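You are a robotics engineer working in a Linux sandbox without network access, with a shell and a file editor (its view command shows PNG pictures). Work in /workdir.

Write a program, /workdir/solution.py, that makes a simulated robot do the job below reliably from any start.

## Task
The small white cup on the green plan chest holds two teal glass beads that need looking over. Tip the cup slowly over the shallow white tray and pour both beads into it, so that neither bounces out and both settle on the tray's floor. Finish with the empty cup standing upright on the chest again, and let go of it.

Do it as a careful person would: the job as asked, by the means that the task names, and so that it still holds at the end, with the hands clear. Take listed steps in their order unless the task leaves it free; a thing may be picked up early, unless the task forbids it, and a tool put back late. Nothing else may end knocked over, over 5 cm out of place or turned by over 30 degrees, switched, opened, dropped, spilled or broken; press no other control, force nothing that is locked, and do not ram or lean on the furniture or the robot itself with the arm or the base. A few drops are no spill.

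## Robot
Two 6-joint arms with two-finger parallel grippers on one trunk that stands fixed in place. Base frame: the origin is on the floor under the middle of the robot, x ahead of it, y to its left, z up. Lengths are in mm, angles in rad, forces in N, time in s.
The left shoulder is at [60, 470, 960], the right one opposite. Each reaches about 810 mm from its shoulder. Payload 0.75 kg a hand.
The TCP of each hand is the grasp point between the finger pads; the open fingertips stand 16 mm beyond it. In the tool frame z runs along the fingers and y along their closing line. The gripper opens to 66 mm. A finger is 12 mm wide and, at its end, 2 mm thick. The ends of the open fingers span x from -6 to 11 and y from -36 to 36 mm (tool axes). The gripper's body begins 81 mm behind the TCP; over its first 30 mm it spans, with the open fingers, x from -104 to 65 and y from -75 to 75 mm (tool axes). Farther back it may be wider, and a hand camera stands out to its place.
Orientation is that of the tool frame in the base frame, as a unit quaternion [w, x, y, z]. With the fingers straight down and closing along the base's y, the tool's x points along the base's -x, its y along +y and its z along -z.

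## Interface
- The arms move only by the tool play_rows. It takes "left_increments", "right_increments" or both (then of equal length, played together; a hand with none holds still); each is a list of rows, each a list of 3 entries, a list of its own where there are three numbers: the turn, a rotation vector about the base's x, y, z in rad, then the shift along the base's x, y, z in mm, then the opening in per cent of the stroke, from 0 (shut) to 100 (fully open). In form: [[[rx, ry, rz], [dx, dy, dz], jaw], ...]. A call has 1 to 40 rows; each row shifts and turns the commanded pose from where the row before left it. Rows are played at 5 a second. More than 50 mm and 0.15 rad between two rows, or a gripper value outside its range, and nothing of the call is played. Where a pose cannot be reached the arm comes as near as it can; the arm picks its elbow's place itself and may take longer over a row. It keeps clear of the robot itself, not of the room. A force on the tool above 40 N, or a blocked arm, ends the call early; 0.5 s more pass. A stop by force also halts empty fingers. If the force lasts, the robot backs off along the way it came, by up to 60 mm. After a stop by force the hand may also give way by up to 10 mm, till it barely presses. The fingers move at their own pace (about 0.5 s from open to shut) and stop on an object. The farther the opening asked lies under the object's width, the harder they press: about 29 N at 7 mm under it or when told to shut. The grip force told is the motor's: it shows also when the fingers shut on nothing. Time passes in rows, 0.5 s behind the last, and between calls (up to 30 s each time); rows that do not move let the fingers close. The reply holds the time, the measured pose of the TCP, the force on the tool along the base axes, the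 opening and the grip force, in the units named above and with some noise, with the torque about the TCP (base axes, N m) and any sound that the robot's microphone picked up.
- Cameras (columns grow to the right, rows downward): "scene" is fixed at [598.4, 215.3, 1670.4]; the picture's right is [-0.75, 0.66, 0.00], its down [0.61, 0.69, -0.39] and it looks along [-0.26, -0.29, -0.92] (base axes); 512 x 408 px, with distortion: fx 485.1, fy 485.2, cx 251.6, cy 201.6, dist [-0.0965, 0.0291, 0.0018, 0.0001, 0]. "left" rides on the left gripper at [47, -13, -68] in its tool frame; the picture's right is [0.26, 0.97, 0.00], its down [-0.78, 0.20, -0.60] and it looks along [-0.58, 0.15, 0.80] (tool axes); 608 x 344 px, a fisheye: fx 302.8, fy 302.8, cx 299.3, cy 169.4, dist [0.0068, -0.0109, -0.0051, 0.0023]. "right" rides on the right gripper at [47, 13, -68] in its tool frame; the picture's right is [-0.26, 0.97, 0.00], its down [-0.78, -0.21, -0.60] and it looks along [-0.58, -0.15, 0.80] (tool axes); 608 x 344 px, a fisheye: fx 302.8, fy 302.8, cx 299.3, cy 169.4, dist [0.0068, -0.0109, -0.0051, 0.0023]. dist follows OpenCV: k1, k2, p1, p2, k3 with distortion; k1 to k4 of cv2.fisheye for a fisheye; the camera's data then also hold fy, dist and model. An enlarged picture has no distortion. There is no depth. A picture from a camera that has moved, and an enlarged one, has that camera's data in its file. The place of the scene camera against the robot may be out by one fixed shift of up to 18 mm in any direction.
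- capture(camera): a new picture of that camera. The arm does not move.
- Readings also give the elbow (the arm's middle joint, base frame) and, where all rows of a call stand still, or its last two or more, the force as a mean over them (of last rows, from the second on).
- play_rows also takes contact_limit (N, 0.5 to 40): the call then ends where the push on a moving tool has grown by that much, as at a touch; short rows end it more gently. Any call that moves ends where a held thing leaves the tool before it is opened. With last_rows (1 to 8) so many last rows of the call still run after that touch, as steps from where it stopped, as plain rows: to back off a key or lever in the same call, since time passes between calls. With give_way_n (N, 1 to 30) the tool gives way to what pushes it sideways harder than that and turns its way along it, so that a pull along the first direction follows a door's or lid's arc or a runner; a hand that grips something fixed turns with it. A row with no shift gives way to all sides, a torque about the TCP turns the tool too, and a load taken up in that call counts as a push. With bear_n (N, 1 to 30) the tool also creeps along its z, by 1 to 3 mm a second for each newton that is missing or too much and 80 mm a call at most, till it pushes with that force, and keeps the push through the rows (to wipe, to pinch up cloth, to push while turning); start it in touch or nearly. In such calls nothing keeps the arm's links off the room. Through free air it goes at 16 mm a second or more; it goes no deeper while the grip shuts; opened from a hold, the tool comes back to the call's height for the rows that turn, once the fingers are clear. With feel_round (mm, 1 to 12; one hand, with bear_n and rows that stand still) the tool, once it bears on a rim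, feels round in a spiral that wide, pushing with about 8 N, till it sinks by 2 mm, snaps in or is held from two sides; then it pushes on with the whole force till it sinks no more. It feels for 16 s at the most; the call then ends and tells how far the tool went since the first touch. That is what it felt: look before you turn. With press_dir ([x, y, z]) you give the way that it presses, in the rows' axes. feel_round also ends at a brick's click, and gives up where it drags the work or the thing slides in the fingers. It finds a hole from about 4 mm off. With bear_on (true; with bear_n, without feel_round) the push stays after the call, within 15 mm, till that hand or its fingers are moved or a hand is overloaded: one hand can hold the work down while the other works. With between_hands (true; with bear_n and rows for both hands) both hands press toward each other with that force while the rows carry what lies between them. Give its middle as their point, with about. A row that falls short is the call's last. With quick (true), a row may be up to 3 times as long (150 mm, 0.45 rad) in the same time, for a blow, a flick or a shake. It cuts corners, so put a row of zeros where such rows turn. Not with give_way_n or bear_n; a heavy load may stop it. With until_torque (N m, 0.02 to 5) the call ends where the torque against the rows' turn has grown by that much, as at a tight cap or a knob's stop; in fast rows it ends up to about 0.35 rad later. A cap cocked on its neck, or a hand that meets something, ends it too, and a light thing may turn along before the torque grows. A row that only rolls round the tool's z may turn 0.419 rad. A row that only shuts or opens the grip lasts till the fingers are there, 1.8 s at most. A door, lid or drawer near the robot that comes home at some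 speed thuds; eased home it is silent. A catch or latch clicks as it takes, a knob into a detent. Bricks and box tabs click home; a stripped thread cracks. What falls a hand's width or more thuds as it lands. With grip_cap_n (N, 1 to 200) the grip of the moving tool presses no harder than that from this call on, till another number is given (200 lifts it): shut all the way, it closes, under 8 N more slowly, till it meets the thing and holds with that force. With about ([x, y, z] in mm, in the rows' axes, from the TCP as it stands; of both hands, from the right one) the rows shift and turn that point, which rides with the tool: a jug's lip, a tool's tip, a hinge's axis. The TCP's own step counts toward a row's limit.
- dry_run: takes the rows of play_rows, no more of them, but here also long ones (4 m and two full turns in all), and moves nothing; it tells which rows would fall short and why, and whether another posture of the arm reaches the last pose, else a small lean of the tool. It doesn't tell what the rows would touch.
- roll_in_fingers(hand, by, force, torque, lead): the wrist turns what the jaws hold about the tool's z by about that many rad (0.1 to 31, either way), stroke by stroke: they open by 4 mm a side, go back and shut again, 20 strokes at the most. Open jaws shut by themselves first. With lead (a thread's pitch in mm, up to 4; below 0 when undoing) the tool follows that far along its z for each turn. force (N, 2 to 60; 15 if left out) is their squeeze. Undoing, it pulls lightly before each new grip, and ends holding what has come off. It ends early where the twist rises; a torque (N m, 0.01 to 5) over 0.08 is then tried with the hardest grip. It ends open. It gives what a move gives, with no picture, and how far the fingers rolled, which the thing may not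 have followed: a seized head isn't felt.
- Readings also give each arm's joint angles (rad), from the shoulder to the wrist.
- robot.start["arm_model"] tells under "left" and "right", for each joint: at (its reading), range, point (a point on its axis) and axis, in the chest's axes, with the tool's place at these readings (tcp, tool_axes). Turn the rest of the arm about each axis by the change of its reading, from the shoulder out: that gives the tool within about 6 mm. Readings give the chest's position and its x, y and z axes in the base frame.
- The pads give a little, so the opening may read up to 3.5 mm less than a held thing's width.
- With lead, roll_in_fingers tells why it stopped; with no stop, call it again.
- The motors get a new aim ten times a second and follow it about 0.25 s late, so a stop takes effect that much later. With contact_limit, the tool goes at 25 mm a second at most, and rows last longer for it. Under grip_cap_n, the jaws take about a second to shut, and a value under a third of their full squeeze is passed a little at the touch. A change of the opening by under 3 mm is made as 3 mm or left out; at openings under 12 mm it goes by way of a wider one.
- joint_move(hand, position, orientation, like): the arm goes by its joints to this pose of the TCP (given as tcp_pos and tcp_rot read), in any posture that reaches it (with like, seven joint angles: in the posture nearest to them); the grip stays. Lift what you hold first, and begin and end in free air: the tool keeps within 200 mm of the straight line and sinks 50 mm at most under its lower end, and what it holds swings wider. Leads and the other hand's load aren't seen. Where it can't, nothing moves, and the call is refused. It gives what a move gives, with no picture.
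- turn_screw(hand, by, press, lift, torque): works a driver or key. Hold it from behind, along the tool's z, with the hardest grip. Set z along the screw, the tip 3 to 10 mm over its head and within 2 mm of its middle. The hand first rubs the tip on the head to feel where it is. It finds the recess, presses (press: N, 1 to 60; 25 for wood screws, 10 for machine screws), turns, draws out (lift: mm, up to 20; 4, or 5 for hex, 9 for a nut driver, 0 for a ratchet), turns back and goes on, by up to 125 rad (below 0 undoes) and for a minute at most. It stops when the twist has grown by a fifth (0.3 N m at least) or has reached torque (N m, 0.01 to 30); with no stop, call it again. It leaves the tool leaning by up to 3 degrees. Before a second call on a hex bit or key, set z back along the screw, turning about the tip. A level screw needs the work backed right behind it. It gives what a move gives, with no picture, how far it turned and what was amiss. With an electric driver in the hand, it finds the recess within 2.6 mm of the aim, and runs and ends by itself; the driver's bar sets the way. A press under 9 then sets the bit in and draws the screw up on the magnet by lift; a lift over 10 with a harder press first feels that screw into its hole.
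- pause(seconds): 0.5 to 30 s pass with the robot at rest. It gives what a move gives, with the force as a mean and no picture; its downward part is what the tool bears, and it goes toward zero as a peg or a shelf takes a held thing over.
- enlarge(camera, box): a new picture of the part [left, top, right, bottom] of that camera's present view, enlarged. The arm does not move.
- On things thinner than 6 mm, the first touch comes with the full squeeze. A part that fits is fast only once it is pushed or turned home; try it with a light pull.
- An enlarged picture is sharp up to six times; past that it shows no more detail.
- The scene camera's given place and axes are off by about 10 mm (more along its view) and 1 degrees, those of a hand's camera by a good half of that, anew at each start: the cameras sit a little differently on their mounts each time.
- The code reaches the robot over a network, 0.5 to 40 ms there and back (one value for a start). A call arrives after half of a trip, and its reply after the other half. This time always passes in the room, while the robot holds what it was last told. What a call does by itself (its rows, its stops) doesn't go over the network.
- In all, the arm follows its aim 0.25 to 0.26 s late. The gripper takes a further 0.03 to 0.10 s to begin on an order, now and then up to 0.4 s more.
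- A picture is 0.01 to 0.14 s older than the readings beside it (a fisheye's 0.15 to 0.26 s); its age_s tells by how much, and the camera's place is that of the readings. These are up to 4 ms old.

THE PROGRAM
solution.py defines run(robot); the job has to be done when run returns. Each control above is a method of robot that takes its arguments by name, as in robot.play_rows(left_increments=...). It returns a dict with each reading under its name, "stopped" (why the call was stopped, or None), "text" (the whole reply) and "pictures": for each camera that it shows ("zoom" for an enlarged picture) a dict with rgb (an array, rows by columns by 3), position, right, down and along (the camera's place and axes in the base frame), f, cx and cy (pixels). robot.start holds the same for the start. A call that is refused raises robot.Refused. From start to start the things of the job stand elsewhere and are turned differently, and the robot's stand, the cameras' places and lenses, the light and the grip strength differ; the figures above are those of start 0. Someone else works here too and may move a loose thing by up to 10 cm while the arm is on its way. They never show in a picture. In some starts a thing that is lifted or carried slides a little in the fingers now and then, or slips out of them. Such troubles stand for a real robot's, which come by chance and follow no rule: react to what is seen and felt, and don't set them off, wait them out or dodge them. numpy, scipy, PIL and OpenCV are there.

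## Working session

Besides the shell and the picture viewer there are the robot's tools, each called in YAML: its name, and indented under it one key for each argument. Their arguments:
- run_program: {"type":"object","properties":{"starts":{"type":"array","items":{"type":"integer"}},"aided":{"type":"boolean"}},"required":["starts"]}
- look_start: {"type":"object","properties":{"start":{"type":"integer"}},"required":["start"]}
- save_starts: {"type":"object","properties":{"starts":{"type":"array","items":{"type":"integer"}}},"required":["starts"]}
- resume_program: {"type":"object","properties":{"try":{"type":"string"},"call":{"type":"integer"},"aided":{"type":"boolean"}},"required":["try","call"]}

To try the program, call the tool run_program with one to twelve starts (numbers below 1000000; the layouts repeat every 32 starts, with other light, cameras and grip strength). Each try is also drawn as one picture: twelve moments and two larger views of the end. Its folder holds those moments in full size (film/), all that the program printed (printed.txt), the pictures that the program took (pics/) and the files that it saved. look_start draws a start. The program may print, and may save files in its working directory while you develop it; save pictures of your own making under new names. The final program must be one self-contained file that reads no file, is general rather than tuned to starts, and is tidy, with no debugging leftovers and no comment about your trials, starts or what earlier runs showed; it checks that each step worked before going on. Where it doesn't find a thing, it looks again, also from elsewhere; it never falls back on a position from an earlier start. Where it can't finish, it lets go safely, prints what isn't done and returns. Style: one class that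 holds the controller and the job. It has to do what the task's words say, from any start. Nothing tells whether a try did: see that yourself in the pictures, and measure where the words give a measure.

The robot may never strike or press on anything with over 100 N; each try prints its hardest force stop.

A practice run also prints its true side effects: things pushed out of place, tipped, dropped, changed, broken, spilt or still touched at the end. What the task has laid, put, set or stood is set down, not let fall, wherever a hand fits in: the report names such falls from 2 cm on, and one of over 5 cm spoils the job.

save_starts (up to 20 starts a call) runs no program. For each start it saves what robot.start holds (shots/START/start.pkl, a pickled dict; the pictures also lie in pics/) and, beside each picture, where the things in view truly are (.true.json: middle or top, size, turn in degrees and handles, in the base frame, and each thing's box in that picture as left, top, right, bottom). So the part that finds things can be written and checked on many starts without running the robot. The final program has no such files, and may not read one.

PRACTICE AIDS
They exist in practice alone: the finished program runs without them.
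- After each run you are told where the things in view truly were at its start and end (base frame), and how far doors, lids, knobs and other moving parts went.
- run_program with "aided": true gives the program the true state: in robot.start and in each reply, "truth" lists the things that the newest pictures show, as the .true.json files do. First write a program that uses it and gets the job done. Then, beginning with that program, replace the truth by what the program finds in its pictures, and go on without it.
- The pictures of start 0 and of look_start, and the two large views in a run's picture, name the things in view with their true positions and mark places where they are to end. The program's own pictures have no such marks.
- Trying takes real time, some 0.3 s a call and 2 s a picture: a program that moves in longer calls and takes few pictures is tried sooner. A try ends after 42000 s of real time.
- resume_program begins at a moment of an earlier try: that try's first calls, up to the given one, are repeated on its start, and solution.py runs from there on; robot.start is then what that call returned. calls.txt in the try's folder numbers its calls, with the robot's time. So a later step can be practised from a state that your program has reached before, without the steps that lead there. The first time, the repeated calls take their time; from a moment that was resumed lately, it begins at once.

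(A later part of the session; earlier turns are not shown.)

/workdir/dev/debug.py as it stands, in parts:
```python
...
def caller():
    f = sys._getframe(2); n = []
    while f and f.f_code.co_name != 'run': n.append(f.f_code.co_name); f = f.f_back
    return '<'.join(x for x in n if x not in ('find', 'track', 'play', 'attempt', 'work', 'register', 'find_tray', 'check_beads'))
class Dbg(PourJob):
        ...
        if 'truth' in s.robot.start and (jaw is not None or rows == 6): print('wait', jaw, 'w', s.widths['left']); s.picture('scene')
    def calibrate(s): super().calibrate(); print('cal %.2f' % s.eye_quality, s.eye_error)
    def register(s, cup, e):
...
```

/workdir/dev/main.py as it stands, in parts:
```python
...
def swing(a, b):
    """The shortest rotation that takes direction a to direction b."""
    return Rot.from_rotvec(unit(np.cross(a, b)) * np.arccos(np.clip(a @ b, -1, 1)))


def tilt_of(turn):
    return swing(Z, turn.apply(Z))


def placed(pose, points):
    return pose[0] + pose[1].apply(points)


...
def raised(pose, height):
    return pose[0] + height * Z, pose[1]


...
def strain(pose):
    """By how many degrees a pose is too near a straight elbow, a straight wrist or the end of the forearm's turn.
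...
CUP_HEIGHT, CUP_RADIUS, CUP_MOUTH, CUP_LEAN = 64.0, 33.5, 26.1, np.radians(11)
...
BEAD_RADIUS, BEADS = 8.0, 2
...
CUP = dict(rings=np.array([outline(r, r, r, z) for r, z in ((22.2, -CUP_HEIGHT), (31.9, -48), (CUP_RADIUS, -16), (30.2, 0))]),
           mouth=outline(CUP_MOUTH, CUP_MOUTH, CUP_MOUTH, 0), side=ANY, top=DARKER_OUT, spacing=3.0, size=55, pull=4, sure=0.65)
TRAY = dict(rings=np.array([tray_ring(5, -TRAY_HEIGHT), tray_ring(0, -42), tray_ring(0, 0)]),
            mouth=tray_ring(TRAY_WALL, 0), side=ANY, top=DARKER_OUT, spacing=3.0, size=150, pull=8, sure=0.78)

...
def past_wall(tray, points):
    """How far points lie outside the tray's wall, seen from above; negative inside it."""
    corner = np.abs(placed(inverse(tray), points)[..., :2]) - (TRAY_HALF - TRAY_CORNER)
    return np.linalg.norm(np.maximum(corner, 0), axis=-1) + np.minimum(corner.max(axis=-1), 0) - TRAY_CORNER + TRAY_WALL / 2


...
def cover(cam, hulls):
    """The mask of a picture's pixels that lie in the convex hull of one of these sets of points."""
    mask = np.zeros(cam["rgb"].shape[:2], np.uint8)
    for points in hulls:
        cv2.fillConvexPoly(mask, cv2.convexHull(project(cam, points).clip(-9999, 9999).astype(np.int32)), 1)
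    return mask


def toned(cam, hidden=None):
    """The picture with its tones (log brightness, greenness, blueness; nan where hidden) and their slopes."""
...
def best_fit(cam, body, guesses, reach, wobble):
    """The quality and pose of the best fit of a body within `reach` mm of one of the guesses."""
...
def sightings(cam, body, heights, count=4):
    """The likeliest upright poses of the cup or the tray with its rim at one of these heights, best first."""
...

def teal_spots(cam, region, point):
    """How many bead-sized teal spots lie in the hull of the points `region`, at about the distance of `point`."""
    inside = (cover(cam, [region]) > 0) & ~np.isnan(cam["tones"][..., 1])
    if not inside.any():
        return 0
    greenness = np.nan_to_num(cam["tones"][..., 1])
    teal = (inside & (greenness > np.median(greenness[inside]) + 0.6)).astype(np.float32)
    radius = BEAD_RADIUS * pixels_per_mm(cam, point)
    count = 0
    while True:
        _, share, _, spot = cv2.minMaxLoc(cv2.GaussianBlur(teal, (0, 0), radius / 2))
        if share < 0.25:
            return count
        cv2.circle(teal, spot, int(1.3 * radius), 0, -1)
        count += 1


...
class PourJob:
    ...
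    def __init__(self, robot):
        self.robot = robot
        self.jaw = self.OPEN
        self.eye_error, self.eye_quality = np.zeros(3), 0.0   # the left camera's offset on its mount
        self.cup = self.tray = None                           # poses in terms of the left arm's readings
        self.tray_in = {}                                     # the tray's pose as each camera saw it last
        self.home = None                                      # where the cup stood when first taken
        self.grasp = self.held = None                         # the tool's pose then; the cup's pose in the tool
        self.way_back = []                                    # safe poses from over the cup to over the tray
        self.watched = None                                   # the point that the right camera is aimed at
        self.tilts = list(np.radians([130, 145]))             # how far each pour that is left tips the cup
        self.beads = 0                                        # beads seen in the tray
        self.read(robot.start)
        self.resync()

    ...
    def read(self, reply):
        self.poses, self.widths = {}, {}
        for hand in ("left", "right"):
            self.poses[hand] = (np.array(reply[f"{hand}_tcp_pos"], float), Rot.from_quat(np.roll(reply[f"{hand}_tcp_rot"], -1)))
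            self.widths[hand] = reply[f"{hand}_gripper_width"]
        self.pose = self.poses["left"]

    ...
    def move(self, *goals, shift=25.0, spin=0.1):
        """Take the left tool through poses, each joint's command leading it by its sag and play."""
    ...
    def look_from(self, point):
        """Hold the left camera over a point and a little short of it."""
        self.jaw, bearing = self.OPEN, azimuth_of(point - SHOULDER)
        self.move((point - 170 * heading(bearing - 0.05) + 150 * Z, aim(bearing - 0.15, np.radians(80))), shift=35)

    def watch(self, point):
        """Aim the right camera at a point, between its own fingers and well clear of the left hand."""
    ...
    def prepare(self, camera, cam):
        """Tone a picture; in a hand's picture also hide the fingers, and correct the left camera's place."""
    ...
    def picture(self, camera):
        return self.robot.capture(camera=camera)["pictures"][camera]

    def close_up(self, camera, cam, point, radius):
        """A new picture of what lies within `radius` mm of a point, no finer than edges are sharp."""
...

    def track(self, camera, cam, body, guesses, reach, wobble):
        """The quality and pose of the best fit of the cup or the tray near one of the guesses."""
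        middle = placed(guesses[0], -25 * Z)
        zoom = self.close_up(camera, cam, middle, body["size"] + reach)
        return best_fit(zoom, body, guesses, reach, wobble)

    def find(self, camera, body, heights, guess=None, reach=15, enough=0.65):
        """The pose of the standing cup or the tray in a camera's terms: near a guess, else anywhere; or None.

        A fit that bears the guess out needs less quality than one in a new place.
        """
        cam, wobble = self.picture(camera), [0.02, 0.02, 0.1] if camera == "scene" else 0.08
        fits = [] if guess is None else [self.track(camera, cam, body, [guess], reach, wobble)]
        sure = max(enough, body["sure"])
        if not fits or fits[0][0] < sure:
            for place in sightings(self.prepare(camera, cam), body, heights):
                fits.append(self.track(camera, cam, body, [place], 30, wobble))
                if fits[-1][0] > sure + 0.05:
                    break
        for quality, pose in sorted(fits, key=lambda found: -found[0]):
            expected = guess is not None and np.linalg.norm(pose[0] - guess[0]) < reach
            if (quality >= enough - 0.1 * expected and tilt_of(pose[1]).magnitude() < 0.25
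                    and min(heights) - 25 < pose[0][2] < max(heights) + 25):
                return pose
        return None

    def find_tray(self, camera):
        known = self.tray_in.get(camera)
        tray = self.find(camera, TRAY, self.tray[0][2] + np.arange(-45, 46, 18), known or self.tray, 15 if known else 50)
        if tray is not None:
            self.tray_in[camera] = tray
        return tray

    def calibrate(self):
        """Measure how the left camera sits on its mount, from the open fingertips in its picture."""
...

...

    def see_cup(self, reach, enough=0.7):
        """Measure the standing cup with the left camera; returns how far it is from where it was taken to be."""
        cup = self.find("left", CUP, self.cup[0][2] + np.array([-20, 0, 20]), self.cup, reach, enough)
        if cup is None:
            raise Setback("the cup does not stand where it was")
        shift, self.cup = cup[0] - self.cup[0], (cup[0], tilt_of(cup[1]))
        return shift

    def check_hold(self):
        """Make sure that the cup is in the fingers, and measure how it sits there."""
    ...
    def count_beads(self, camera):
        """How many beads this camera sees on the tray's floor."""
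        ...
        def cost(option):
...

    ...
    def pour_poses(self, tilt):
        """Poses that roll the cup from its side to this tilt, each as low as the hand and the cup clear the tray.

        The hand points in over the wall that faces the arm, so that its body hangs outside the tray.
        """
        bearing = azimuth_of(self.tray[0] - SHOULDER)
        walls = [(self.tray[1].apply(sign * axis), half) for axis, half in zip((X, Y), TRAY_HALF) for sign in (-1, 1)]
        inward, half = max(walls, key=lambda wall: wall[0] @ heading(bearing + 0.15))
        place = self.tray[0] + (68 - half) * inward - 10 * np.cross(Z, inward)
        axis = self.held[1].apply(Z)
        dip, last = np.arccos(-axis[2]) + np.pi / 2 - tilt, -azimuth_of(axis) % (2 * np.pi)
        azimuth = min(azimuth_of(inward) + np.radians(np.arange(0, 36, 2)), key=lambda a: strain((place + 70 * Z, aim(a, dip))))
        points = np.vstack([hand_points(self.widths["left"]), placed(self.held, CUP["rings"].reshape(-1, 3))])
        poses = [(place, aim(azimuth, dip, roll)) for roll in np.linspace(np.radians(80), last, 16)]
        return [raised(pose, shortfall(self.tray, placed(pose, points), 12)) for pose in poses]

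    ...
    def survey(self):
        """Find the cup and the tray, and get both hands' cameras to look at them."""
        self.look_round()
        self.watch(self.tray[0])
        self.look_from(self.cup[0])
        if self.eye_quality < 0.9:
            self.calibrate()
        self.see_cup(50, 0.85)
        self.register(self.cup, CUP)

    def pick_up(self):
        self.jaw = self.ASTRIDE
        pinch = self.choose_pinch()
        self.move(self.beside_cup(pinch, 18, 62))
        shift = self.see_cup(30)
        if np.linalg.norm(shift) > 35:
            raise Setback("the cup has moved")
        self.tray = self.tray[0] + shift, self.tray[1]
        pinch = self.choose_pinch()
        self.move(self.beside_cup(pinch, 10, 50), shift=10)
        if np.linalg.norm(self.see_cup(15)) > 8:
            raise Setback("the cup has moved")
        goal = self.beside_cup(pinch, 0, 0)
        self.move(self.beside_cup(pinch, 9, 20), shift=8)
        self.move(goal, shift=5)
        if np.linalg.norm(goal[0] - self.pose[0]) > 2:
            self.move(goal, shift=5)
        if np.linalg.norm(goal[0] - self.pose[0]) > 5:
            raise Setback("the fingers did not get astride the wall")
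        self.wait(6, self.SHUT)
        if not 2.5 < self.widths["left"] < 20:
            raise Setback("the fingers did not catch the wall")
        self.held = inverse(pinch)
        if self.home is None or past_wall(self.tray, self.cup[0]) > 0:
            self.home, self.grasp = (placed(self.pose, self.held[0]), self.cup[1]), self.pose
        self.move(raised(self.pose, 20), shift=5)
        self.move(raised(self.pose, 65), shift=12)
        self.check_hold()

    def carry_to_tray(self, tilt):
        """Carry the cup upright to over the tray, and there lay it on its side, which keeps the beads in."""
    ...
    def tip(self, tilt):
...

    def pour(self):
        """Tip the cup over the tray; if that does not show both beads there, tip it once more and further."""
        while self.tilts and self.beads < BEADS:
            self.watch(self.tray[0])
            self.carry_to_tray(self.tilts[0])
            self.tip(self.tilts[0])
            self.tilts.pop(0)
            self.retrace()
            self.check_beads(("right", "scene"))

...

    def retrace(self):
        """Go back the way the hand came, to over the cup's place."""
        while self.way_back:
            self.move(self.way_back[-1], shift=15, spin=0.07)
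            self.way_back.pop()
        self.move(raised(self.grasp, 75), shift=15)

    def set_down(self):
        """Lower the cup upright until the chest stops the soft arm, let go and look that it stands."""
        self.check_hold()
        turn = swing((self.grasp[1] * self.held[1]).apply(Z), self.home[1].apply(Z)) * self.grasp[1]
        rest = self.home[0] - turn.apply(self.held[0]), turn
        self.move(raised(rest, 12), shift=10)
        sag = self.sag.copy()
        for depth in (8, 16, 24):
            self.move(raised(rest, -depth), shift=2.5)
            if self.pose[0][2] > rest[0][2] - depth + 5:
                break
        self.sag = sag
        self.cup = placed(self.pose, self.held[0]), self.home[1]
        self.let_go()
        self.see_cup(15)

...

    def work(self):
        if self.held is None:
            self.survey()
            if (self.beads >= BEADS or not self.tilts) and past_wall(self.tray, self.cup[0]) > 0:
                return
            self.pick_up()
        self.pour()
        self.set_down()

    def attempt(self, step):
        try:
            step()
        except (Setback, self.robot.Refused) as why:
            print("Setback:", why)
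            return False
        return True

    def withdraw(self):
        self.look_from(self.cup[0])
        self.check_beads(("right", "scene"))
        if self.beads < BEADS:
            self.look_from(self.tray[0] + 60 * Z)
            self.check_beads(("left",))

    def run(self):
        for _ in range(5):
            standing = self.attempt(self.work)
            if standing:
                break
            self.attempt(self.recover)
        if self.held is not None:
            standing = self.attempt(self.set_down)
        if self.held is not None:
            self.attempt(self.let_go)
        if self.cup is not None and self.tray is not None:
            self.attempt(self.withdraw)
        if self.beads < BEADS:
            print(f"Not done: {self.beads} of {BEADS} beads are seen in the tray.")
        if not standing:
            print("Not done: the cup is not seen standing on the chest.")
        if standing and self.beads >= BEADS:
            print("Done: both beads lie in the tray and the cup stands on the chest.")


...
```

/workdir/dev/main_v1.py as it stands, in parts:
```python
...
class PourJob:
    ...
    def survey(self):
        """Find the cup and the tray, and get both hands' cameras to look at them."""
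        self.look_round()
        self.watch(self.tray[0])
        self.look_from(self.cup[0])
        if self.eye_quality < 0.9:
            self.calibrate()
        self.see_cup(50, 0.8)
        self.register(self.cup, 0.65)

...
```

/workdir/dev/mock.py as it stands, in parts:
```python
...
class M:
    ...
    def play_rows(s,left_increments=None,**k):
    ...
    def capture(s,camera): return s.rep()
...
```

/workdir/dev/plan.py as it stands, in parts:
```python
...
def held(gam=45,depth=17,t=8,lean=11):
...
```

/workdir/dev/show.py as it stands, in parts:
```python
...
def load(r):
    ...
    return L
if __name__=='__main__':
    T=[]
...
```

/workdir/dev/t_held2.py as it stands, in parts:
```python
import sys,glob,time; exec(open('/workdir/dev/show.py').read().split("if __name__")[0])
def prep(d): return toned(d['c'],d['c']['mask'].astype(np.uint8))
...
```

View /workdir/dev/m.png

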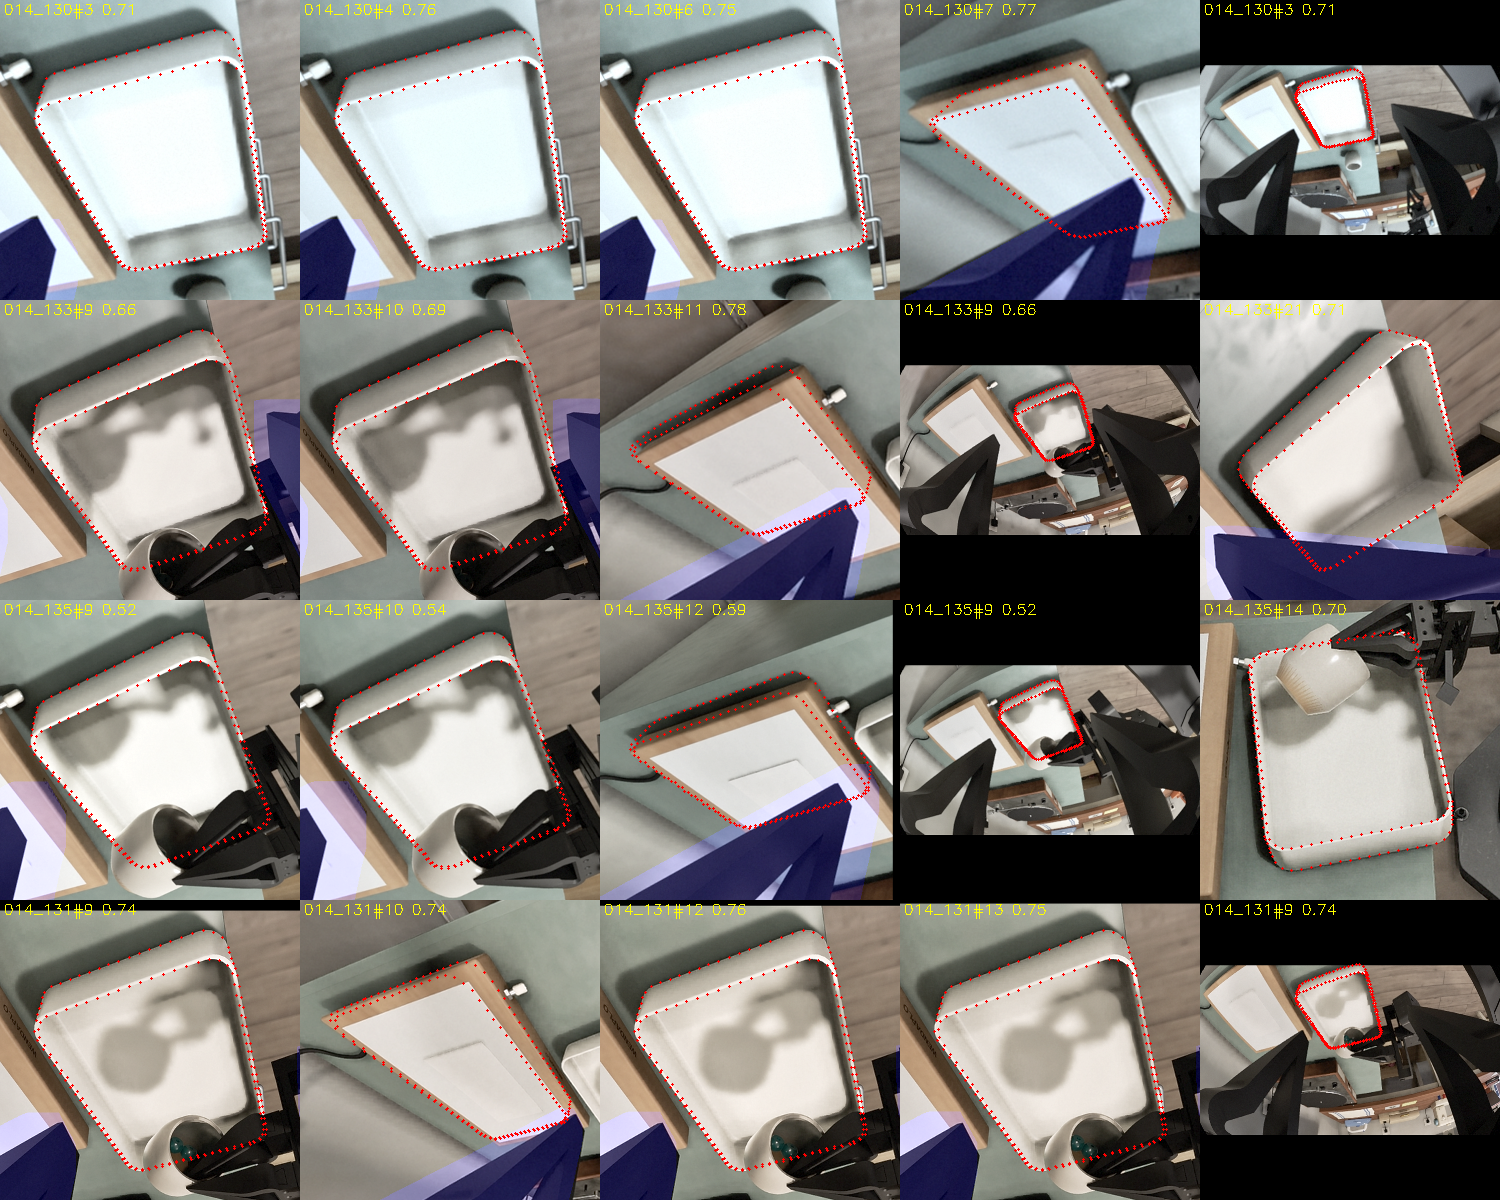

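```bash
cd /workdir; sed -n 18,32p runs/014_start143/calls.txt; sed -n '/t101/,$p' runs/014_start143/out.txt | grep "wait\|held\|STOP\|truth" | cut -c1-110 | head -24; for s in 130 131 133 134 135 136 137 138 141 144 145; do echo $s $(grep -m1 "^wait 0" runs/014_start$s/out.txt) $(grep -A3 -m1 "^wait 0" runs/014_start$s/out.txt | grep -o " w [0-9.]* q" | tr -d 'wq') $(grep -m1 "check_hold<pick_up" runs/014_start$s/out.txt | grep -o "d \[.*") $(grep -m1 "^held" runs/014_start$s/out.txt) $(grep "set_down \[" runs/014_start$s/out.txt | head -1| grep -o " w [0-9.]* "); done
```

```text
18 18.0 s capture
19 18.0 s enlarge
20 20.6 s play_rows
21 22.3 s play_rows
22 23.2 s play_rows
23 23.2 s capture
24 25.2 s play_rows
25 25.2 s capture
26 26.7 s play_rows
27 28.5 s play_rows
28 30.1 s play_rows
29 31.4 s play_rows
30 33.6 s play_rows
31 33.7 s capture
32 33.8 s enlarge
     truth [('glaz', [706.0, 166.0, 808.0], 0), ('deve', [443.0, -55.0, 801.0], 0)]
wait 0.0 w 6.4
     truth [('glaz', [709.0, 168.0, 808.0], 2), ('deve', [443.0, -55.0, 801.0], 0)]
   STOP stopped in row 6 (left hand): the held thing left the tool; the commanded pose is now the measured one
Setback: stopped in row 6 (left hand): the held thing left the tool; the commanded pose is now the measured on
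     truth [('glaz', [742.0, 202.0, 808.0], 0), ('deve', [443.0, -55.0, 801.0], 0), ('barr', [729.0, 205.0, 78
     truth [('glaz', [742.0, 202.0, 808.0], 0), ('deve', [443.0, -55.0, 801.0], 0), ('barr', [729.0, 205.0, 78
wait 0.0 w 6.1
     truth [('glaz', [746.0, 205.0, 808.0], 2), ('deve', [443.0, -55.0, 801.0], 0)]
held [  3.1 -25.9   4.1] [-45.6   9.8 -33.4]
held [  3.1 -26.5   4.5] [-45.4   9.7 -33.6]
     truth [('glaz', [453.0, -56.0, 900.0], 65), ('deve', [443.0, -55.0, 801.0], 0), ('barr', [461.0, -43.0, 8
wait None w 2.9
     truth [('glaz', [463.0, -49.0, 898.0], 127), ('deve', [443.0, -55.0, 801.0], 0), ('barr', [455.0, -8.0, 7
     truth [('glaz', [750.0, 205.0, 868.0], 5), ('deve', [443.0, -55.0, 801.0], 0), ('barr', [455.0, -8.0, 785
held [  7.7 -25.9   8.7] [-45.3   8.2 -34.1]
     truth [('glaz', [745.0, 205.0, 808.0], 0), ('deve', [443.0, -55.0, 801.0], 0), ('barr', [455.0, -8.0, 785
wait 52.0 w 33.9
     truth [('glaz', [745.0, 205.0, 808.0], 0), ('deve', [443.0, -55.0, 801.0], 0), ('barr', [455.0, -8.0, 785
130 wait 0.0 w 7.0 4.3 4.3 d [12.2 -1. -2.3] ang 2.9 held [ -4.9 -23.4 5.1] [-41.5 13. -37.4] w 4.3
131 wait 0.0 w 8.3 7.0 7.0 d [ 4.7 -0.3 -2.1] ang 8.4 held [ -0.8 -24.4 -1.7] [-35.7 12.8 -43. ] w 7.0
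133 wait 0.0 w 7.9 6.1 6.1 d [ 6.5 -1.8 -3.3] ang 8.4 held [ -1.6 -25.9 0.6] [-35.8 10.7 -43.5] w 5.8
134 wait 0.0 w 7.9 5.4 5.4 d [ 3.9 -1.6 -3. ] ang 14.1 held [ -0.4 -26.5 -1.5] [-31.3 9.9 -47. ] w 5.2
135 wait 0.0 w 8.6 5.5 5.5 d [ 4.3 -2.5 -2.7] ang 14.7 held [ -1.2 -26.8 -1.3] [-30.8 10. -47.3] w 5.5
136 wait 0.0 w 7.5 4.8 4.8 d [ 3.8 -0.8 -2.9] ang 13.9 held [ -0.2 -25.7 -1.8] [-31.4 10.4 -46.8] w 3.5
137 wait 0.0 w 10.6 7.2 7.0 d [ 5.6 -2. -1.3] ang 11.3 held [ -2.6 -25.6 -1.3] [-33.4 11.2 -45.2] w 7.0
138 wait 0.0 w 7.5 5.5 5.5 d [ 4.7 -1.9 -3.9] ang 12.2 held [ -0.4 -26.7 -0.3] [-33. 9.3 -45.9] w 5.3
141 wait 0.0 w 8.4 8.4 8.4 d [1.3 2. 0.4] ang 1.8 held [ 0. -23.2 -6.7] [-39.2 11. -40.4] w 6.0
144 wait 0.0 w 6.7 5.3 5.3 d [ 6.6 -1.9 -4.6] ang 8.0 held [ -1. -26.4 1.5] [-36.1 10.6 -43.2] w 4.5
145 wait 0.0 w 8.4 6.5 6.1 d [ 5.2 -2.1 -2.8] ang 9.6 held [ -1.5 -26.3 -0.6] [-34.9 10.3 -44.3] w 4.6
```

```bash
cd /workdir; cat dev/main.py > solution.py; cat >> solution.py <<'E'

def run(robot):
    np.set_printoptions(precision=1, suppress=True, linewidth=160)
    j = PourJob(robot); j.jaw = 0.0; o = []
    for k in range(16):
        r = robot.play_rows(left_increments=[[[0, 0, 0], [0, 0, 5], 0]])
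        c = robot.capture(camera="scene")
        o.append('%d z %.0f w %.1f f %.0f %s %s %s' % (k, r['left_tcp_pos'][2], r['left_gripper_width'], r['left_finger_force'], [(t['centre'], t['tilt']) for t in c['truth'] if t['name'] == 'glazed cup'], (r['stopped'] or '')[:60], [l for l in r['text'].split('\n') if 'heard' in l]))
    open('out.txt', 'w').write('\n'.join(o))
E
```

```text
(no output)
```

resume_program:
  try: "014_start143"
  call: 25
  aided: true

```text
start 143: the program ran to its end; ended at 37 s after 32 calls; force stops 0; side effects: none; picture: runs/015_start143/film.png
truly, at the start (base frame, mm): glazed cup middle [629.0, 106.0, 808.0], turned 45.0 degrees; developing tray middle [443.0, -55.0, 801.0], turned -127.0 degrees; barrel bead middle [623.0, 100.0, 787.0], turned 45.0 degrees; light box power switch middle [439.0, -213.0, 789.0], turned to -0.0 degrees (shut 0.0, open 50.0)
truly, at the end (base frame, mm): glazed cup middle [661.0, 135.0, 808.0], turned 55.0 degrees; developing tray middle [443.0, -55.0, 801.0], turned -127.0 degrees; record player speed dial middle [806.0, 134.0, 857.0], turned to 0.0 degrees (shut 0.0, open 60.0); plan chest prints drawer middle [743.0, 63.0, 702.0], slid to 0.0 (shut 0.0, open 403.0); plan chest postcards drawer middle [743.0, 63.0, 604.0], slid to 0.0 (shut 0.0, open 403.0); record player cue lever middle [898.0, -47.0, 876.0], turned to 0.0 degrees (shut 0.0, open 50.0); record player tone arm middle [921.0, -22.0, 883.0], turned to 0.0 degrees (shut 0.0, open 32.0); light box power switch middle [439.0, -213.0, 789.0], turned to -0.0 degrees (shut 0.0, open 50.0); record player middle [990.0, 127.0, 823.0], turned -135.0 degrees; tracing sheet middle [608.0, -226.0, 812.0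], turned 45.0 degrees; light box middle [608.0, -226.0, 793.0], turned -135.0 degrees; record player platter middle [1025.0, 162.0, 858.0], turned to 0.0 degrees (shut 0.0, open 360.0); plan chest paintings drawer middle [743.0, 63.0, 506.0], slid to 0.0 (shut 0.0, open 403.0); record player power switch middle [1019.0, 360.0, 857.0], turned to -0.0 degrees (shut 0.0, open 50.0)
truly, parts that move: light box power switch turns from 0 (shut) to 50 (open) degrees: -0 at the start, -0 to -0 on the way, -0 at the end; record player speed dial turns from 0 (shut) to 60 (open) degrees: 0 at the start, 0 to 0 on the way, 0 at the end; plan chest prints drawer slides from 0 (shut) to 403 (open) mm: 0 at the start, 0 to 0 on the way, 0 at the end; plan chest postcards drawer slides from 0 (shut) to 403 (open) mm: 0 at the start, 0 to 0 on the way, 0 at the end; record player cue lever turns from 0 (shut) to 50 (open) degrees: 0 at the start, 0 to 0 on the way, 0 at the end; record player tone arm turns from 0 (shut) to 32 (open) degrees: 0 at the start, 0 to 0 on the way, 0 at the end; plan chest paintings drawer slides from 0 (shut) to 403 (open) mm: 0 at the start, 0 to 0 on the way, 0 at the end; record player platter turns from 0 (shut) to 360 (open) degrees: 0 at the start, 0 to 0 on the way, 0 at the end
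```

```bash
cd /workdir; cat runs/015*/out.txt
```

```text
0 z 838 w 9.9 f 30 [([630.0, 111.0, 809.0], 3)]  []
1 z 838 w 9.6 f 30 [([630.0, 111.0, 809.0], 3)]  []
2 z 838 w 9.6 f 30 [([629.0, 112.0, 809.0], 2)]  []
3 z 838 w 9.3 f 29 [([628.0, 113.0, 809.0], 3)]  []
4 z 839 w 9.0 f 30 [([628.0, 114.0, 809.0], 3)]  []
5 z 839 w 9.0 f 30 [([627.0, 114.0, 809.0], 3)]  []
6 z 839 w 8.6 f 30 [([627.0, 115.0, 809.0], 3)]  []
7 z 845 w 7.0 f 30 [([633.0, 111.0, 815.0], 11)]  []
8 z 849 w 6.7 f 30 [([632.0, 111.0, 818.0], 11)]  []
9 z 853 w 6.7 f 30 [([632.0, 112.0, 822.0], 11)]  []
10 z 858 w 10.6 f 1 [([641.0, 121.0, 816.0], 27)]  []
11 z 864 w 5.4 f 30 [([637.0, 112.0, 825.0], 9)]  []
12 z 868 w 5.4 f 30 [([637.0, 112.0, 830.0], 9)]  []
13 z 874 w 5.4 f 30 [([637.0, 112.0, 836.0], 9)]  []
14 z 883 w 0.0 f 23 [([661.0, 135.0, 808.0], 0)] stopped in row 1 (left hand): the held thing left the tool;  []
15 z 882 w 0.0 f 23 [([661.0, 135.0, 808.0], 0)]  []
```

```bash
cd /workdir; cat > dev/grip.py <<'E'
import sys,glob,re,pickle,numpy as np
np.set_printoptions(precision=1,suppress=True)
for r in sys.argv[1:]:
  for f in sorted(glob.glob('/workdir/runs/%s_start*/out.txt'%r)):
    o=[]
    for l in open(f):
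        if l.startswith('pinch'): p=l.split()[4]
        if l.startswith('wait 0'): o.append('| s%s w%s'%(p,l.split()[3]))
        m=re.search(r' w (\S+) q',l)
        if m: w=m[1]
        if l.startswith('held'):
            v=np.array(re.findall(r'-?\d+\.\d*',l),float); a=v[3:]/57.3; o.append('(w%s s%.0f d%.0f)'%(w,np.degrees(np.arctan2(-a[0],-a[2])),-(np.array([8.6,0,16])-v[:3])@a))
    L=pickle.load(open(f.replace('out.txt','log.pkl'),'rb')); t=[d['fit'][0] for d in L if d.get('body')=='tray' and d['camera']=='right' and d['q']>.6]
    t=[x for x in t if np.linalg.norm(x-t[0])<15] if t else [np.zeros(3)]
    print(f.split('start')[1].split('/')[0],*o,'tray',t[-1]-t[0])
E
python dev/grip.py 013 014
```

```text
33 | s48 w7.9 (w5.6 s35 d15) (w5.6 s35 d15) (w5.6 s36 d14) tray [-0.6 -0.1 -0.1]
46 | s48 w7.8 (w6.2 s40 d13) (w4.6 s39 d13) (w3.9 s39 d13) tray [-0.3  0.5 -0.2]
51 | s48 w7.3 (w7.0 s46 d17) (w7.0 s44 d17) (w6.2 s43 d17) tray [-0.4  0.1 -0.2]
59 | s48 w8.5 (w8.5 s48 d18) (w8.3 s47 d16) (w7.9 s46 d17) tray [ 0.1  0.1 -0.2]
63 | s48 w9.0 (w6.6 s38 d15) (w6.6 s39 d15) (w5.7 s36 d15) tray [-0.5 -0.2 -0.1]
76 | s48 w6.8 (w5.2 s39 d14) (w5.2 s39 d14) (w5.2 s38 d14) tray [ 0.1 -0.4  0.1]
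85 | s54 w8.0 (w6.8 s48 d10) (w6.8 s57 d7) (w6.8 s48 d10) tray [ 0.4 -0.1 -0.1]
94 | s54 w8.2 (w6.8 s46 d10) (w6.8 s48 d10) (w6.8 s47 d11) tray [-0.   0.  -0.2]
130 | s50 w7.0 (w4.3 s48 d12) (w4.3 s49 d11) tray [ 0.1 -0.1 -0.2]
131 | s48 w8.3 (w7.0 s40 d14) (w7.0 s42 d13) (w7.0 s42 d14) tray [-0.3 -0.1  0.1]
133 | s48 w7.9 (w6.1 s39 d13) (w6.1 s40 d15) (w5.8 s39 d13) tray [ 0.5  0.5 -1.1]
134 | s48 w7.9 (w5.4 s34 d15) (w5.4 s34 d15) (w5.2 s33 d15) tray [-0.1 -0.3  0.3]
135 | s48 w8.6 (w5.5 s33 d15) (w5.5 s33 d16) (w5.5 s33 d15) tray [ 0.1  0.1 -0.2]
136 | s48 w7.5 (w4.8 s34 d15) (w4.8 s34 d16) (w3.5 s34 d15) tray [ 2.1 -2.8 -5. ]
137 | s48 w10.6 (w7.0 s36 d15) (w7.0 s37 d17) (w7.0 s36 d16) (w7.0 s36 d16) tray [-0.   1.4 -0.7]
138 | s48 w7.5 (w5.5 s36 d14) (w5.5 s36 d14) (w5.3 s36 d14) tray [-0.1  0.5 -0.3]
141 | s46 w8.4 (w8.4 s44 d17) (w8.2 s44 d17) (w6.0 s32 d16) tray [ 0.3 -0.4 -0.1]
143 | s48 w10.2 | s48 w8.0 | s52 w6.4 | s58 w6.1 (w2.9 s54 d7) (w2.9 s53 d7) (w2.9 s53 d1) tray [-0.  -0.2 -0.1]
144 | s48 w6.7 (w5.3 s40 d12) (w5.3 s40 d13) (w4.5 s40 d12) tray [-0.1  0.5 -0.3]
145 | s48 w8.4 (w6.1 s38 d14) (w5.3 s38 d15) (w4.6 s37 d14) tray [ 0.5 -0.7  0.3]
```

```bash
cd /workdir; cat > dev/t_tint.py <<'E'
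import sys,glob,time,json; exec(open('/workdir/dev/show.py').read().split("if __name__")[0])
def prep(d): return toned(d['c'],d['c']['mask'].astype(np.uint8))
def tint(cam,tray,th):
    inside=cover(cam,[placed(tray,TRAY['rings'].reshape(-1,3))])>0
    tones=cam['tones'][inside]; tones=tones[~np.isnan(tones[:,0])]
    if len(tones)<10: return 1
    tones=tones[tones[:,0]>np.median(tones[:,0])-1.1]
    return (np.abs(tones[:,1]-np.median(tones[:,1]))>th).mean()
R=[];W=[]
for f in sorted(glob.glob('/workdir/runs/01[34]_start*/log.pkl')):
    n=f.split('/')[-2].replace('start',''); L=load(n); c=[d for d in L if d.get('body')=='tray']
    t=[[x for x in d['truth'] if x['name']=='developing tray'] for d in c if d['truth']]; t=[x[0] for x in t if x][0]
    for d in c:
        e=d['fit'][0]-t['centre']-25*Z; ok=np.linalg.norm(e)<50 and abs(np.sin(d['fit'][1].as_rotvec()[2]-np.radians(t['turn'] if 'turn' in t else [v for k,v in t.items() if 'turn' in k or 'yaw' in k][0])))<.15
        cam=prep(d); (R if ok else W).append((d['q'],tint(cam,d['fit'],.2),tint(cam,d['fit'],.3),d['id'][4:]+d['camera'][0]))
p=lambda L:print(*['%.2f/%.2f/%.2f:%s'%x for x in L],'\n')
print(len(R),len(W)); p(sorted(R,key=lambda x:-x[1])[:14]); p(sorted(R)[:12]); p(sorted(W,key=lambda x:-x[0])[:16]); p(sorted(W,key=lambda x:x[2]*2-x[0])[:12])
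E
python dev/t_tint.py
```

```text
121 91
0.69/0.05/0.02:137#21s 0.52/0.04/0.01:143#11s 0.77/0.04/0.00:143#18r 0.64/0.03/0.01:143#8s 0.71/0.03/0.00:63#9r 0.72/0.03/0.02:135#17s 0.70/0.03/0.02:135#14s 0.67/0.02/0.01:130#19r 0.88/0.02/0.00:143#31r 0.67/0.02/0.00:136#9r 0.68/0.02/0.00:136#11r 0.82/0.02/0.01:141#16s 0.88/0.02/0.01:59#12s 0.62/0.02/0.01:137#31r 

0.52/0.00/0.00:135#9r 0.52/0.04/0.01:143#11s 0.54/0.00/0.00:135#10r 0.59/0.00/0.00:134#12r 0.62/0.00/0.00:144#19r 0.62/0.02/0.01:137#31r 0.62/0.00/0.00:46#12r 0.62/0.00/0.00:46#4r 0.62/0.01/0.00:134#9r 0.64/0.02/0.01:137#28r 0.64/0.03/0.01:143#8s 0.64/0.00/0.00:51#12r 

0.78/0.31/0.29:133#11r 0.77/0.27/0.25:130#7r 0.75/0.31/0.29:134#11r 0.75/0.17/0.17:133#27s 0.74/0.28/0.27:131#10r 0.72/0.20/0.19:143#41s 0.71/0.30/0.29:136#12r 0.70/0.29/0.27:137#29r 0.67/0.31/0.29:138#12r 0.67/0.15/0.15:133#28s 0.66/0.29/0.27:137#16r 0.65/0.17/0.17:136#19r 0.65/0.24/0.23:136#18r 0.64/0.24/0.23:130#15r 0.62/0.33/0.27:138#10r 0.61/0.27/0.24:130#5r 

0.61/0.01/0.01:137#24s 0.44/0.02/0.01:136#13r 0.75/0.17/0.17:133#27s 0.46/0.07/0.03:143#42s 0.42/0.02/0.01:135#11r 0.44/0.03/0.03:143#44l 0.67/0.15/0.15:133#28s 0.39/0.01/0.01:144#21r 0.40/0.02/0.02:141#13r 0.58/0.12/0.11:143#40s 0.39/0.02/0.01:143#57r 0.57/0.11/0.10:94#4s 
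```

```bash
cd /workdir; python dev/show.py 014_137:20,26,21,24,44
```

```text
(no output)
```

View /workdir/dev/m.png

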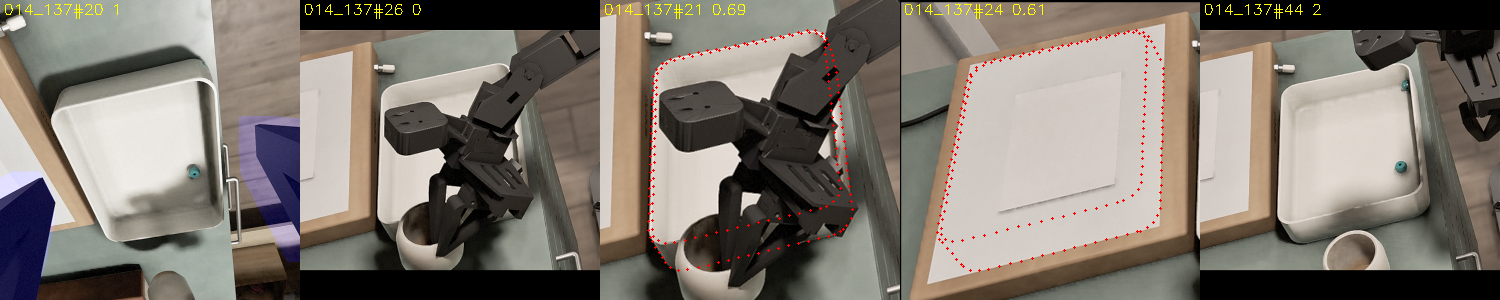

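```bash
cd /workdir; for f in runs/01[34]_start*/out.txt; do echo $(echo $f | grep -o "start[0-9]*") pour $(grep -A1 "^wait None" $f | grep -o "'glaz', [^)]*" | cut -c8-) z $(grep -B1 "^wait None" $f | grep -o "pour \[[^]]*" | awk '{print $NF}') / down $(grep -B1 -A1 "^wait 52" $f | grep -o "'glaz', [^)]*" | cut -c8- | tr -d '\n' | sed 's/\.0//g') $(grep "set_down \[" $f | grep -v let_go| grep -o "err.*q \[ *[0-9]*" | sed 's/err \[.* \([-0-9.]*\) *\]/\1/; s/ w [0-9.]* q \[/ q/' | tr '\n' ';'); done
```

```text
start33 pour [506.0, 12.0, 972.0], 133 z 938. / down [625, 98, 808], 1 [623, 97, 809], 2 -0.4 F 27 q 56;8.1 F 9 q 57;
start46 pour [473.0, -27.0, 944.0], 127 z 918. / down [633, 107, 809], 2 [634, 107, 808], 0 -0.3 F 25 q 60;5.9 F 15 q 59;
start51 pour [473.0, -29.0, 920.0], 132 z 883. / down [632, 106, 808], 0 [628, 104, 810], 7 -0.6 F 27 q 62;9.3 F 14 q 63;
start59 pour [465.0, -40.0, 914.0], 127 z 895. / down [631, 105, 808], 1 [629, 104, 810], 5 -0.9 F 18 q 63;9.9 F 11 q 63;
start63 pour [492.0, -12.0, 950.0], 127 z 919. / down [631, 106, 808], 0 [631, 106, 808], 0 -0.8 F 30 q 54; F 11 q 55;
start76 pour [500.0, 12.0, 946.0], 127 z 919. / down [666, 140, 808], 0 [666, 140, 808], 0 0.1 F 30 q 52; F 11 q 52;
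start85 pour [491.0, -93.0, 889.0], 122 z 868. / down [638, 35, 808], 1 [634, 34, 810], 7 F 34 q 49;4.5 F 10 q 49;12.7 F 30 q 48;
start94 pour [486.0, -95.0, 911.0], 128 z 894. / down [631, 36, 808], 1 [628, 35, 810], 5 -0.7 F 30 q 46;6.3 F 25 q 46;
start130 pour z / down [629, 104, 812], 12 [635, 103, 809], 4 0.7 F 6 q 72;10.3 F 19 q 72;
start131 pour [521.0, 12.0, 925.0], 126 z 909. / down [635, 102, 808], 1 [635, 102, 808], 1 -0.7 F 24 q 59;6.4 F 14 q 59;
start133 pour z / down [632, 104, 808], 1 [631, 104, 808], 1 F 28 q 58;5.9 F 10 q 58;
start134 pour [504.0, 15.0, 980.0], 129 z 957. / down [634, 111, 808], 0 [631, 112, 809], 3 0.4 F 28 q 49;8.5 F 10 q 50;
start135 pour [456.0, -45.0, 982.0], 132 z 947. / down [629, 106, 808], 0 [628, 106, 808], 0 -1.3 F 30 q 52;9.2 F 20 q 52;
start136 pour z / down [632, 111, 808], 0 [632, 111, 808], 0 0.9 F 28 q 51;8.7 F 19 q 52;
start137 pour [522.0, -7.0, 964.0], 128 z 940. / down [633, 104, 808], 1 [633, 103, 808], 0 F 26 q 54;9.1 F 19 q 55;
start138 pour [494.0, -8.0, 974.0], 129 z 951. / down [633, 113, 808], 0 [629, 113, 810], 5 -0.6 F 26 q 54;7.7 F 22 q 55;
start141 pour [511.0, 20.0, 917.0], 118 z 900. / down [634, 110, 808], 0 [634, 110, 808], 0 -1.5 F 31 q 47; F 13 q 47;
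start143 pour [463.0, -49.0, 898.0], 127 z 871. / down [745, 205, 808], 0 [745, 205, 808], 0 -3.3 F 6 q 48;5.2 F 25 q 47;
start144 pour [482.0, -45.0, 941.0], 129 z 917. / down [633, 112, 808], 0 [632, 111, 808], 1 -0.2 F 28 q 59;5.1 F 12 q 59;
start145 pour [512.0, 26.0, 958.0], 128 z 938. / down [632, 103, 808], 0 [633, 103, 808], 0 -0.2 F 28 q 53;6.7 F 8 q 53;
```

```bash
cd /workdir; python - <<'E'
s=open('dev/main.py').read()
def rep(a,b):
    global s
    assert s.count(a)==1,(s.count(a),a); s=s.replace(a,b)
def span(a,b,new):
    global s
    i=s.index(a); j=s.index(b,i); s=s[:i]+new+s[j:]
rep(', sure=0.65)',')'); rep(', sure=0.78)',')')
rep('''def teal_spots(''','''def tinted_share(cam, region):
    """How much of the hull of the points `region` differs in hue from the rest; what is nearly black is left out."""
    tones = cam["tones"][(cover(cam, [region]) > 0) & ~np.isnan(cam["tones"][..., 0])]
    if len(tones) == 0:
        return 1.0
    greenness = tones[tones[:, 0] > np.median(tones[:, 0]) - 1.1, 1]
    return (np.abs(greenness - np.median(greenness)) > 0.25).mean()


def teal_spots(''')
span('    def track(','    def find_tray(','''    def track(self, camera, cam, body, guesses, reach, wobble):
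        """The quality and pose of the best fit of the cup or the tray near one of the guesses."""
        middle = placed(guesses[0], -25 * Z)
        zoom = self.close_up(camera, cam, middle, body["size"] + reach)
        quality, pose = best_fit(zoom, body, guesses, reach, wobble)
        if body is TRAY:    # other oblong things are not white all over
            quality -= 2 * tinted_share(zoom, placed(pose, body["rings"].reshape(-1, 3)))
        return quality, pose

    def find(self, camera, body, heights, guess=None, reach=15, enough=0.63):
        """The pose of the standing cup or the tray in a camera's terms: near a guess, else anywhere; or None.

        A fit that lands right on the guess needs less quality than one in a new place.
        """
        cam, wobble = self.picture(camera), [0.02, 0.02, 0.1] if camera == "scene" else 0.08

        def stands(pose):
            return tilt_of(pose[1]).magnitude() < 0.25 and min(heights) - 25 < pose[0][2] < max(heights) + 25

        if guess is not None:
            quality, pose = self.track(camera, cam, body, [guess], reach, wobble)
            if stands(pose) and quality >= enough - 0.15 * (np.linalg.norm(pose[0] - guess[0]) < 5):
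                return pose
        best = enough, None
        for place in sightings(self.prepare(camera, cam), body, heights):
            quality, pose = self.track(camera, cam, body, [place], 30, wobble)
            if stands(pose) and quality >= best[0]:
                best = quality, pose
                if quality > 0.8:
                    break
        return best[1]

''')
rep('def see_cup(self, reach, enough=0.7):','def see_cup(self, reach, enough=0.63):')
rep('self.see_cup(50, 0.85)','self.see_cup(50, 0.8)')
rep('(68 - half) * inward','(58 - half) * inward')
rep('np.radians([130, 145])','np.radians([134, 148])')
rep('''        if self.home is None or past_wall(self.tray, self.cup[0]) > 0:
            self.home, self.grasp = (placed(self.pose, self.held[0]), self.cup[1]), self.pose
        self.move(raised(self.pose, 20), shift=5)
        self.move(raised(self.pose, 65), shift=12)
        self.check_hold()
''','''        self.lift()

    def lift(self):
        """Lift the cup clear of the tray's rim. If it has strayed in a slip, first take it back low to its place."""
        here = placed(self.pose, self.held[0])
        if self.home is None or past_wall(self.tray, self.home[0]) < CUP_RADIUS / 2:
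            self.home, self.grasp = (here, self.cup[1]), self.pose
        way = np.linspace(here, self.home[0], 10)
        strayed = 20 < np.linalg.norm(here - self.home[0]) < 100 and past_wall(self.tray, way).min() > CUP_RADIUS
        self.move(raised(self.pose, 28 if strayed else 20), shift=5)
        if strayed:
            self.move(raised(self.grasp, 25), shift=8, spin=0.05)
        self.move(raised(self.pose, 65), shift=12)
        self.check_hold()
''')
span('    def pour(self)','    def retrace(','''    def pour(self):
        self.watch(self.tray[0])
        self.carry_to_tray(self.tilts[0])
        self.tip(self.tilts[0])
        self.tilts.pop(0)
        self.poured = True
        self.retrace()

''')
rep('''        turn = swing((self.grasp[1] * self.held[1]).apply(Z), self.home[1].apply(Z)) * self.grasp[1]
        rest = self.home[0] - turn.apply(self.held[0]), turn
''','''        righting = swing((self.grasp[1] * self.held[1]).apply(Z), self.home[1].apply(Z))

        def standing(share):
            turn = righting ** share * self.grasp[1]
            return self.home[0] - turn.apply(self.held[0]), turn

        rest = standing(min(np.linspace(0, 1, 11), key=lambda share: strain(standing(share)) - 70 * share * righting.magnitude()))
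''')
rep('''        self.sag = sag
''','''        self.move(raised(self.pose, 2))
        self.sag = sag
''')
span('    def work(self)','    def attempt(','''    def inspect(self):
        """Draw the hand back and count the beads in the tray, from further sides while one is missing."""
        self.look_from(self.cup[0])
        for camera in ("right", "scene", "left"):
            if self.beads < BEADS:
                if camera == "left":
                    self.look_from(self.tray[0] + 60 * Z)
                self.beads = max(self.beads, self.count_beads(camera))

    def work(self):
        """Do what is left of the job. While a bead is missing from the tray, the cup is tipped again and further."""
        if self.held is None:
            self.survey()
            if not self.poured or past_wall(self.tray, self.cup[0]) < 0:
                self.pick_up()
        if self.held is not None:
            if not self.poured:
                self.pour()
            self.set_down()
        self.standing = True
        self.inspect()
        self.poured = self.beads >= BEADS or not self.tilts

''')
span('    def withdraw(self)','def run(robot)','''    def run(self):
        for _ in range(9):
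            if not self.attempt(self.work):
                self.attempt(self.recover)
            elif self.poured:
                break
        if self.held is not None:
            self.standing = self.attempt(self.set_down)
            self.attempt(self.let_go if self.held is not None else self.inspect)
        if self.beads < BEADS:
            print(f"Not done: {self.beads} of {BEADS} beads are seen in the tray.")
        if not self.standing:
            print("Not done: the cup is not seen standing on the chest.")
        if self.standing and self.beads >= BEADS:
            print("Done: both beads lie in the tray and the cup stands on the chest.")


''')
rep('''        self.beads = 0                                        # beads seen in the tray
''','''        self.poured = self.standing = False                   # no more tipping is needed; the cup is back
        self.beads = 0                                        # beads seen in the tray
''')
rep('''    def pick_up(self):
        self.jaw = self.ASTRIDE
''','''    def pick_up(self):
        self.jaw, self.standing = self.ASTRIDE, False
''')
open('dev/main.py','w').write(s)
E
sed -n '/    def recover/,$p' dev/main.py | head -24; python - <<'E'
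from scipy.spatial.transform import Rotation as R
import numpy as np
print((R.from_rotvec([0,0,.2])**np.float64(.3)*R.identity()).as_rotvec())
E
```

```text
    def recover(self):
        """Get clear after a setback: with the cup to over its place, without it to where the camera sees about."""
        if self.held is None:
            self.let_go()
        else:
            self.move(raised(self.pose, 25), shift=8)
            self.retrace()
            if self.widths["left"] > 2.5:
                return
            self.held = None
        if self.cup is not None:
            self.look_from(self.cup[0])

    def inspect(self):
        """Draw the hand back and count the beads in the tray, from further sides while one is missing."""
        self.look_from(self.cup[0])
        for camera in ("right", "scene", "left"):
            if self.beads < BEADS:
                if camera == "left":
                    self.look_from(self.tray[0] + 60 * Z)
                self.beads = max(self.beads, self.count_beads(camera))

    def work(self):
        """Do what is left of the job. While a bead is missing from the tray, the cup is tipped again and further."""
[0.   0.   0.06]
```

```bash
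cd /workdir; python - <<'E'
s=open('dev/main.py').read()
s=s.replace('self.home[1].apply(Z))\n\n        def standing','self.home[1].apply(Z)).as_rotvec()\n\n        def standing')
s=s.replace('turn = righting ** share * self.grasp[1]','turn = Rot.from_rotvec(share * righting) * self.grasp[1]')
s=s.replace('''        rest = standing(min(np.linspace(0, 1, 11), key=lambda share: strain(standing(share)) - 70 * share * righting.magnitude()))
''','''        def cost(share):    # at the end of its reach the arm leaves the last degrees to the cup's own weight
            return strain(standing(share)) + 1.2 * (1 - share) * np.degrees(np.linalg.norm(righting))

        rest = standing(min(np.linspace(0, 1, 11), key=cost))
''')
open('dev/main.py','w').write(s)
d=open('dev/debug.py').read()
d=d.replace("'register', 'find_tray', 'check_beads')","'register', 'find_tray', 'inspect')")
d=d.replace("    def calibrate(s)","    def attempt(s, step):\n        print('>', step.__name__); return super().attempt(step)\n    def calibrate(s)")
open('dev/debug.py','w').write(d)
E
cat dev/main.py dev/debug.py > solution.py; python -c "import solution"
```

```text
(no output)
```

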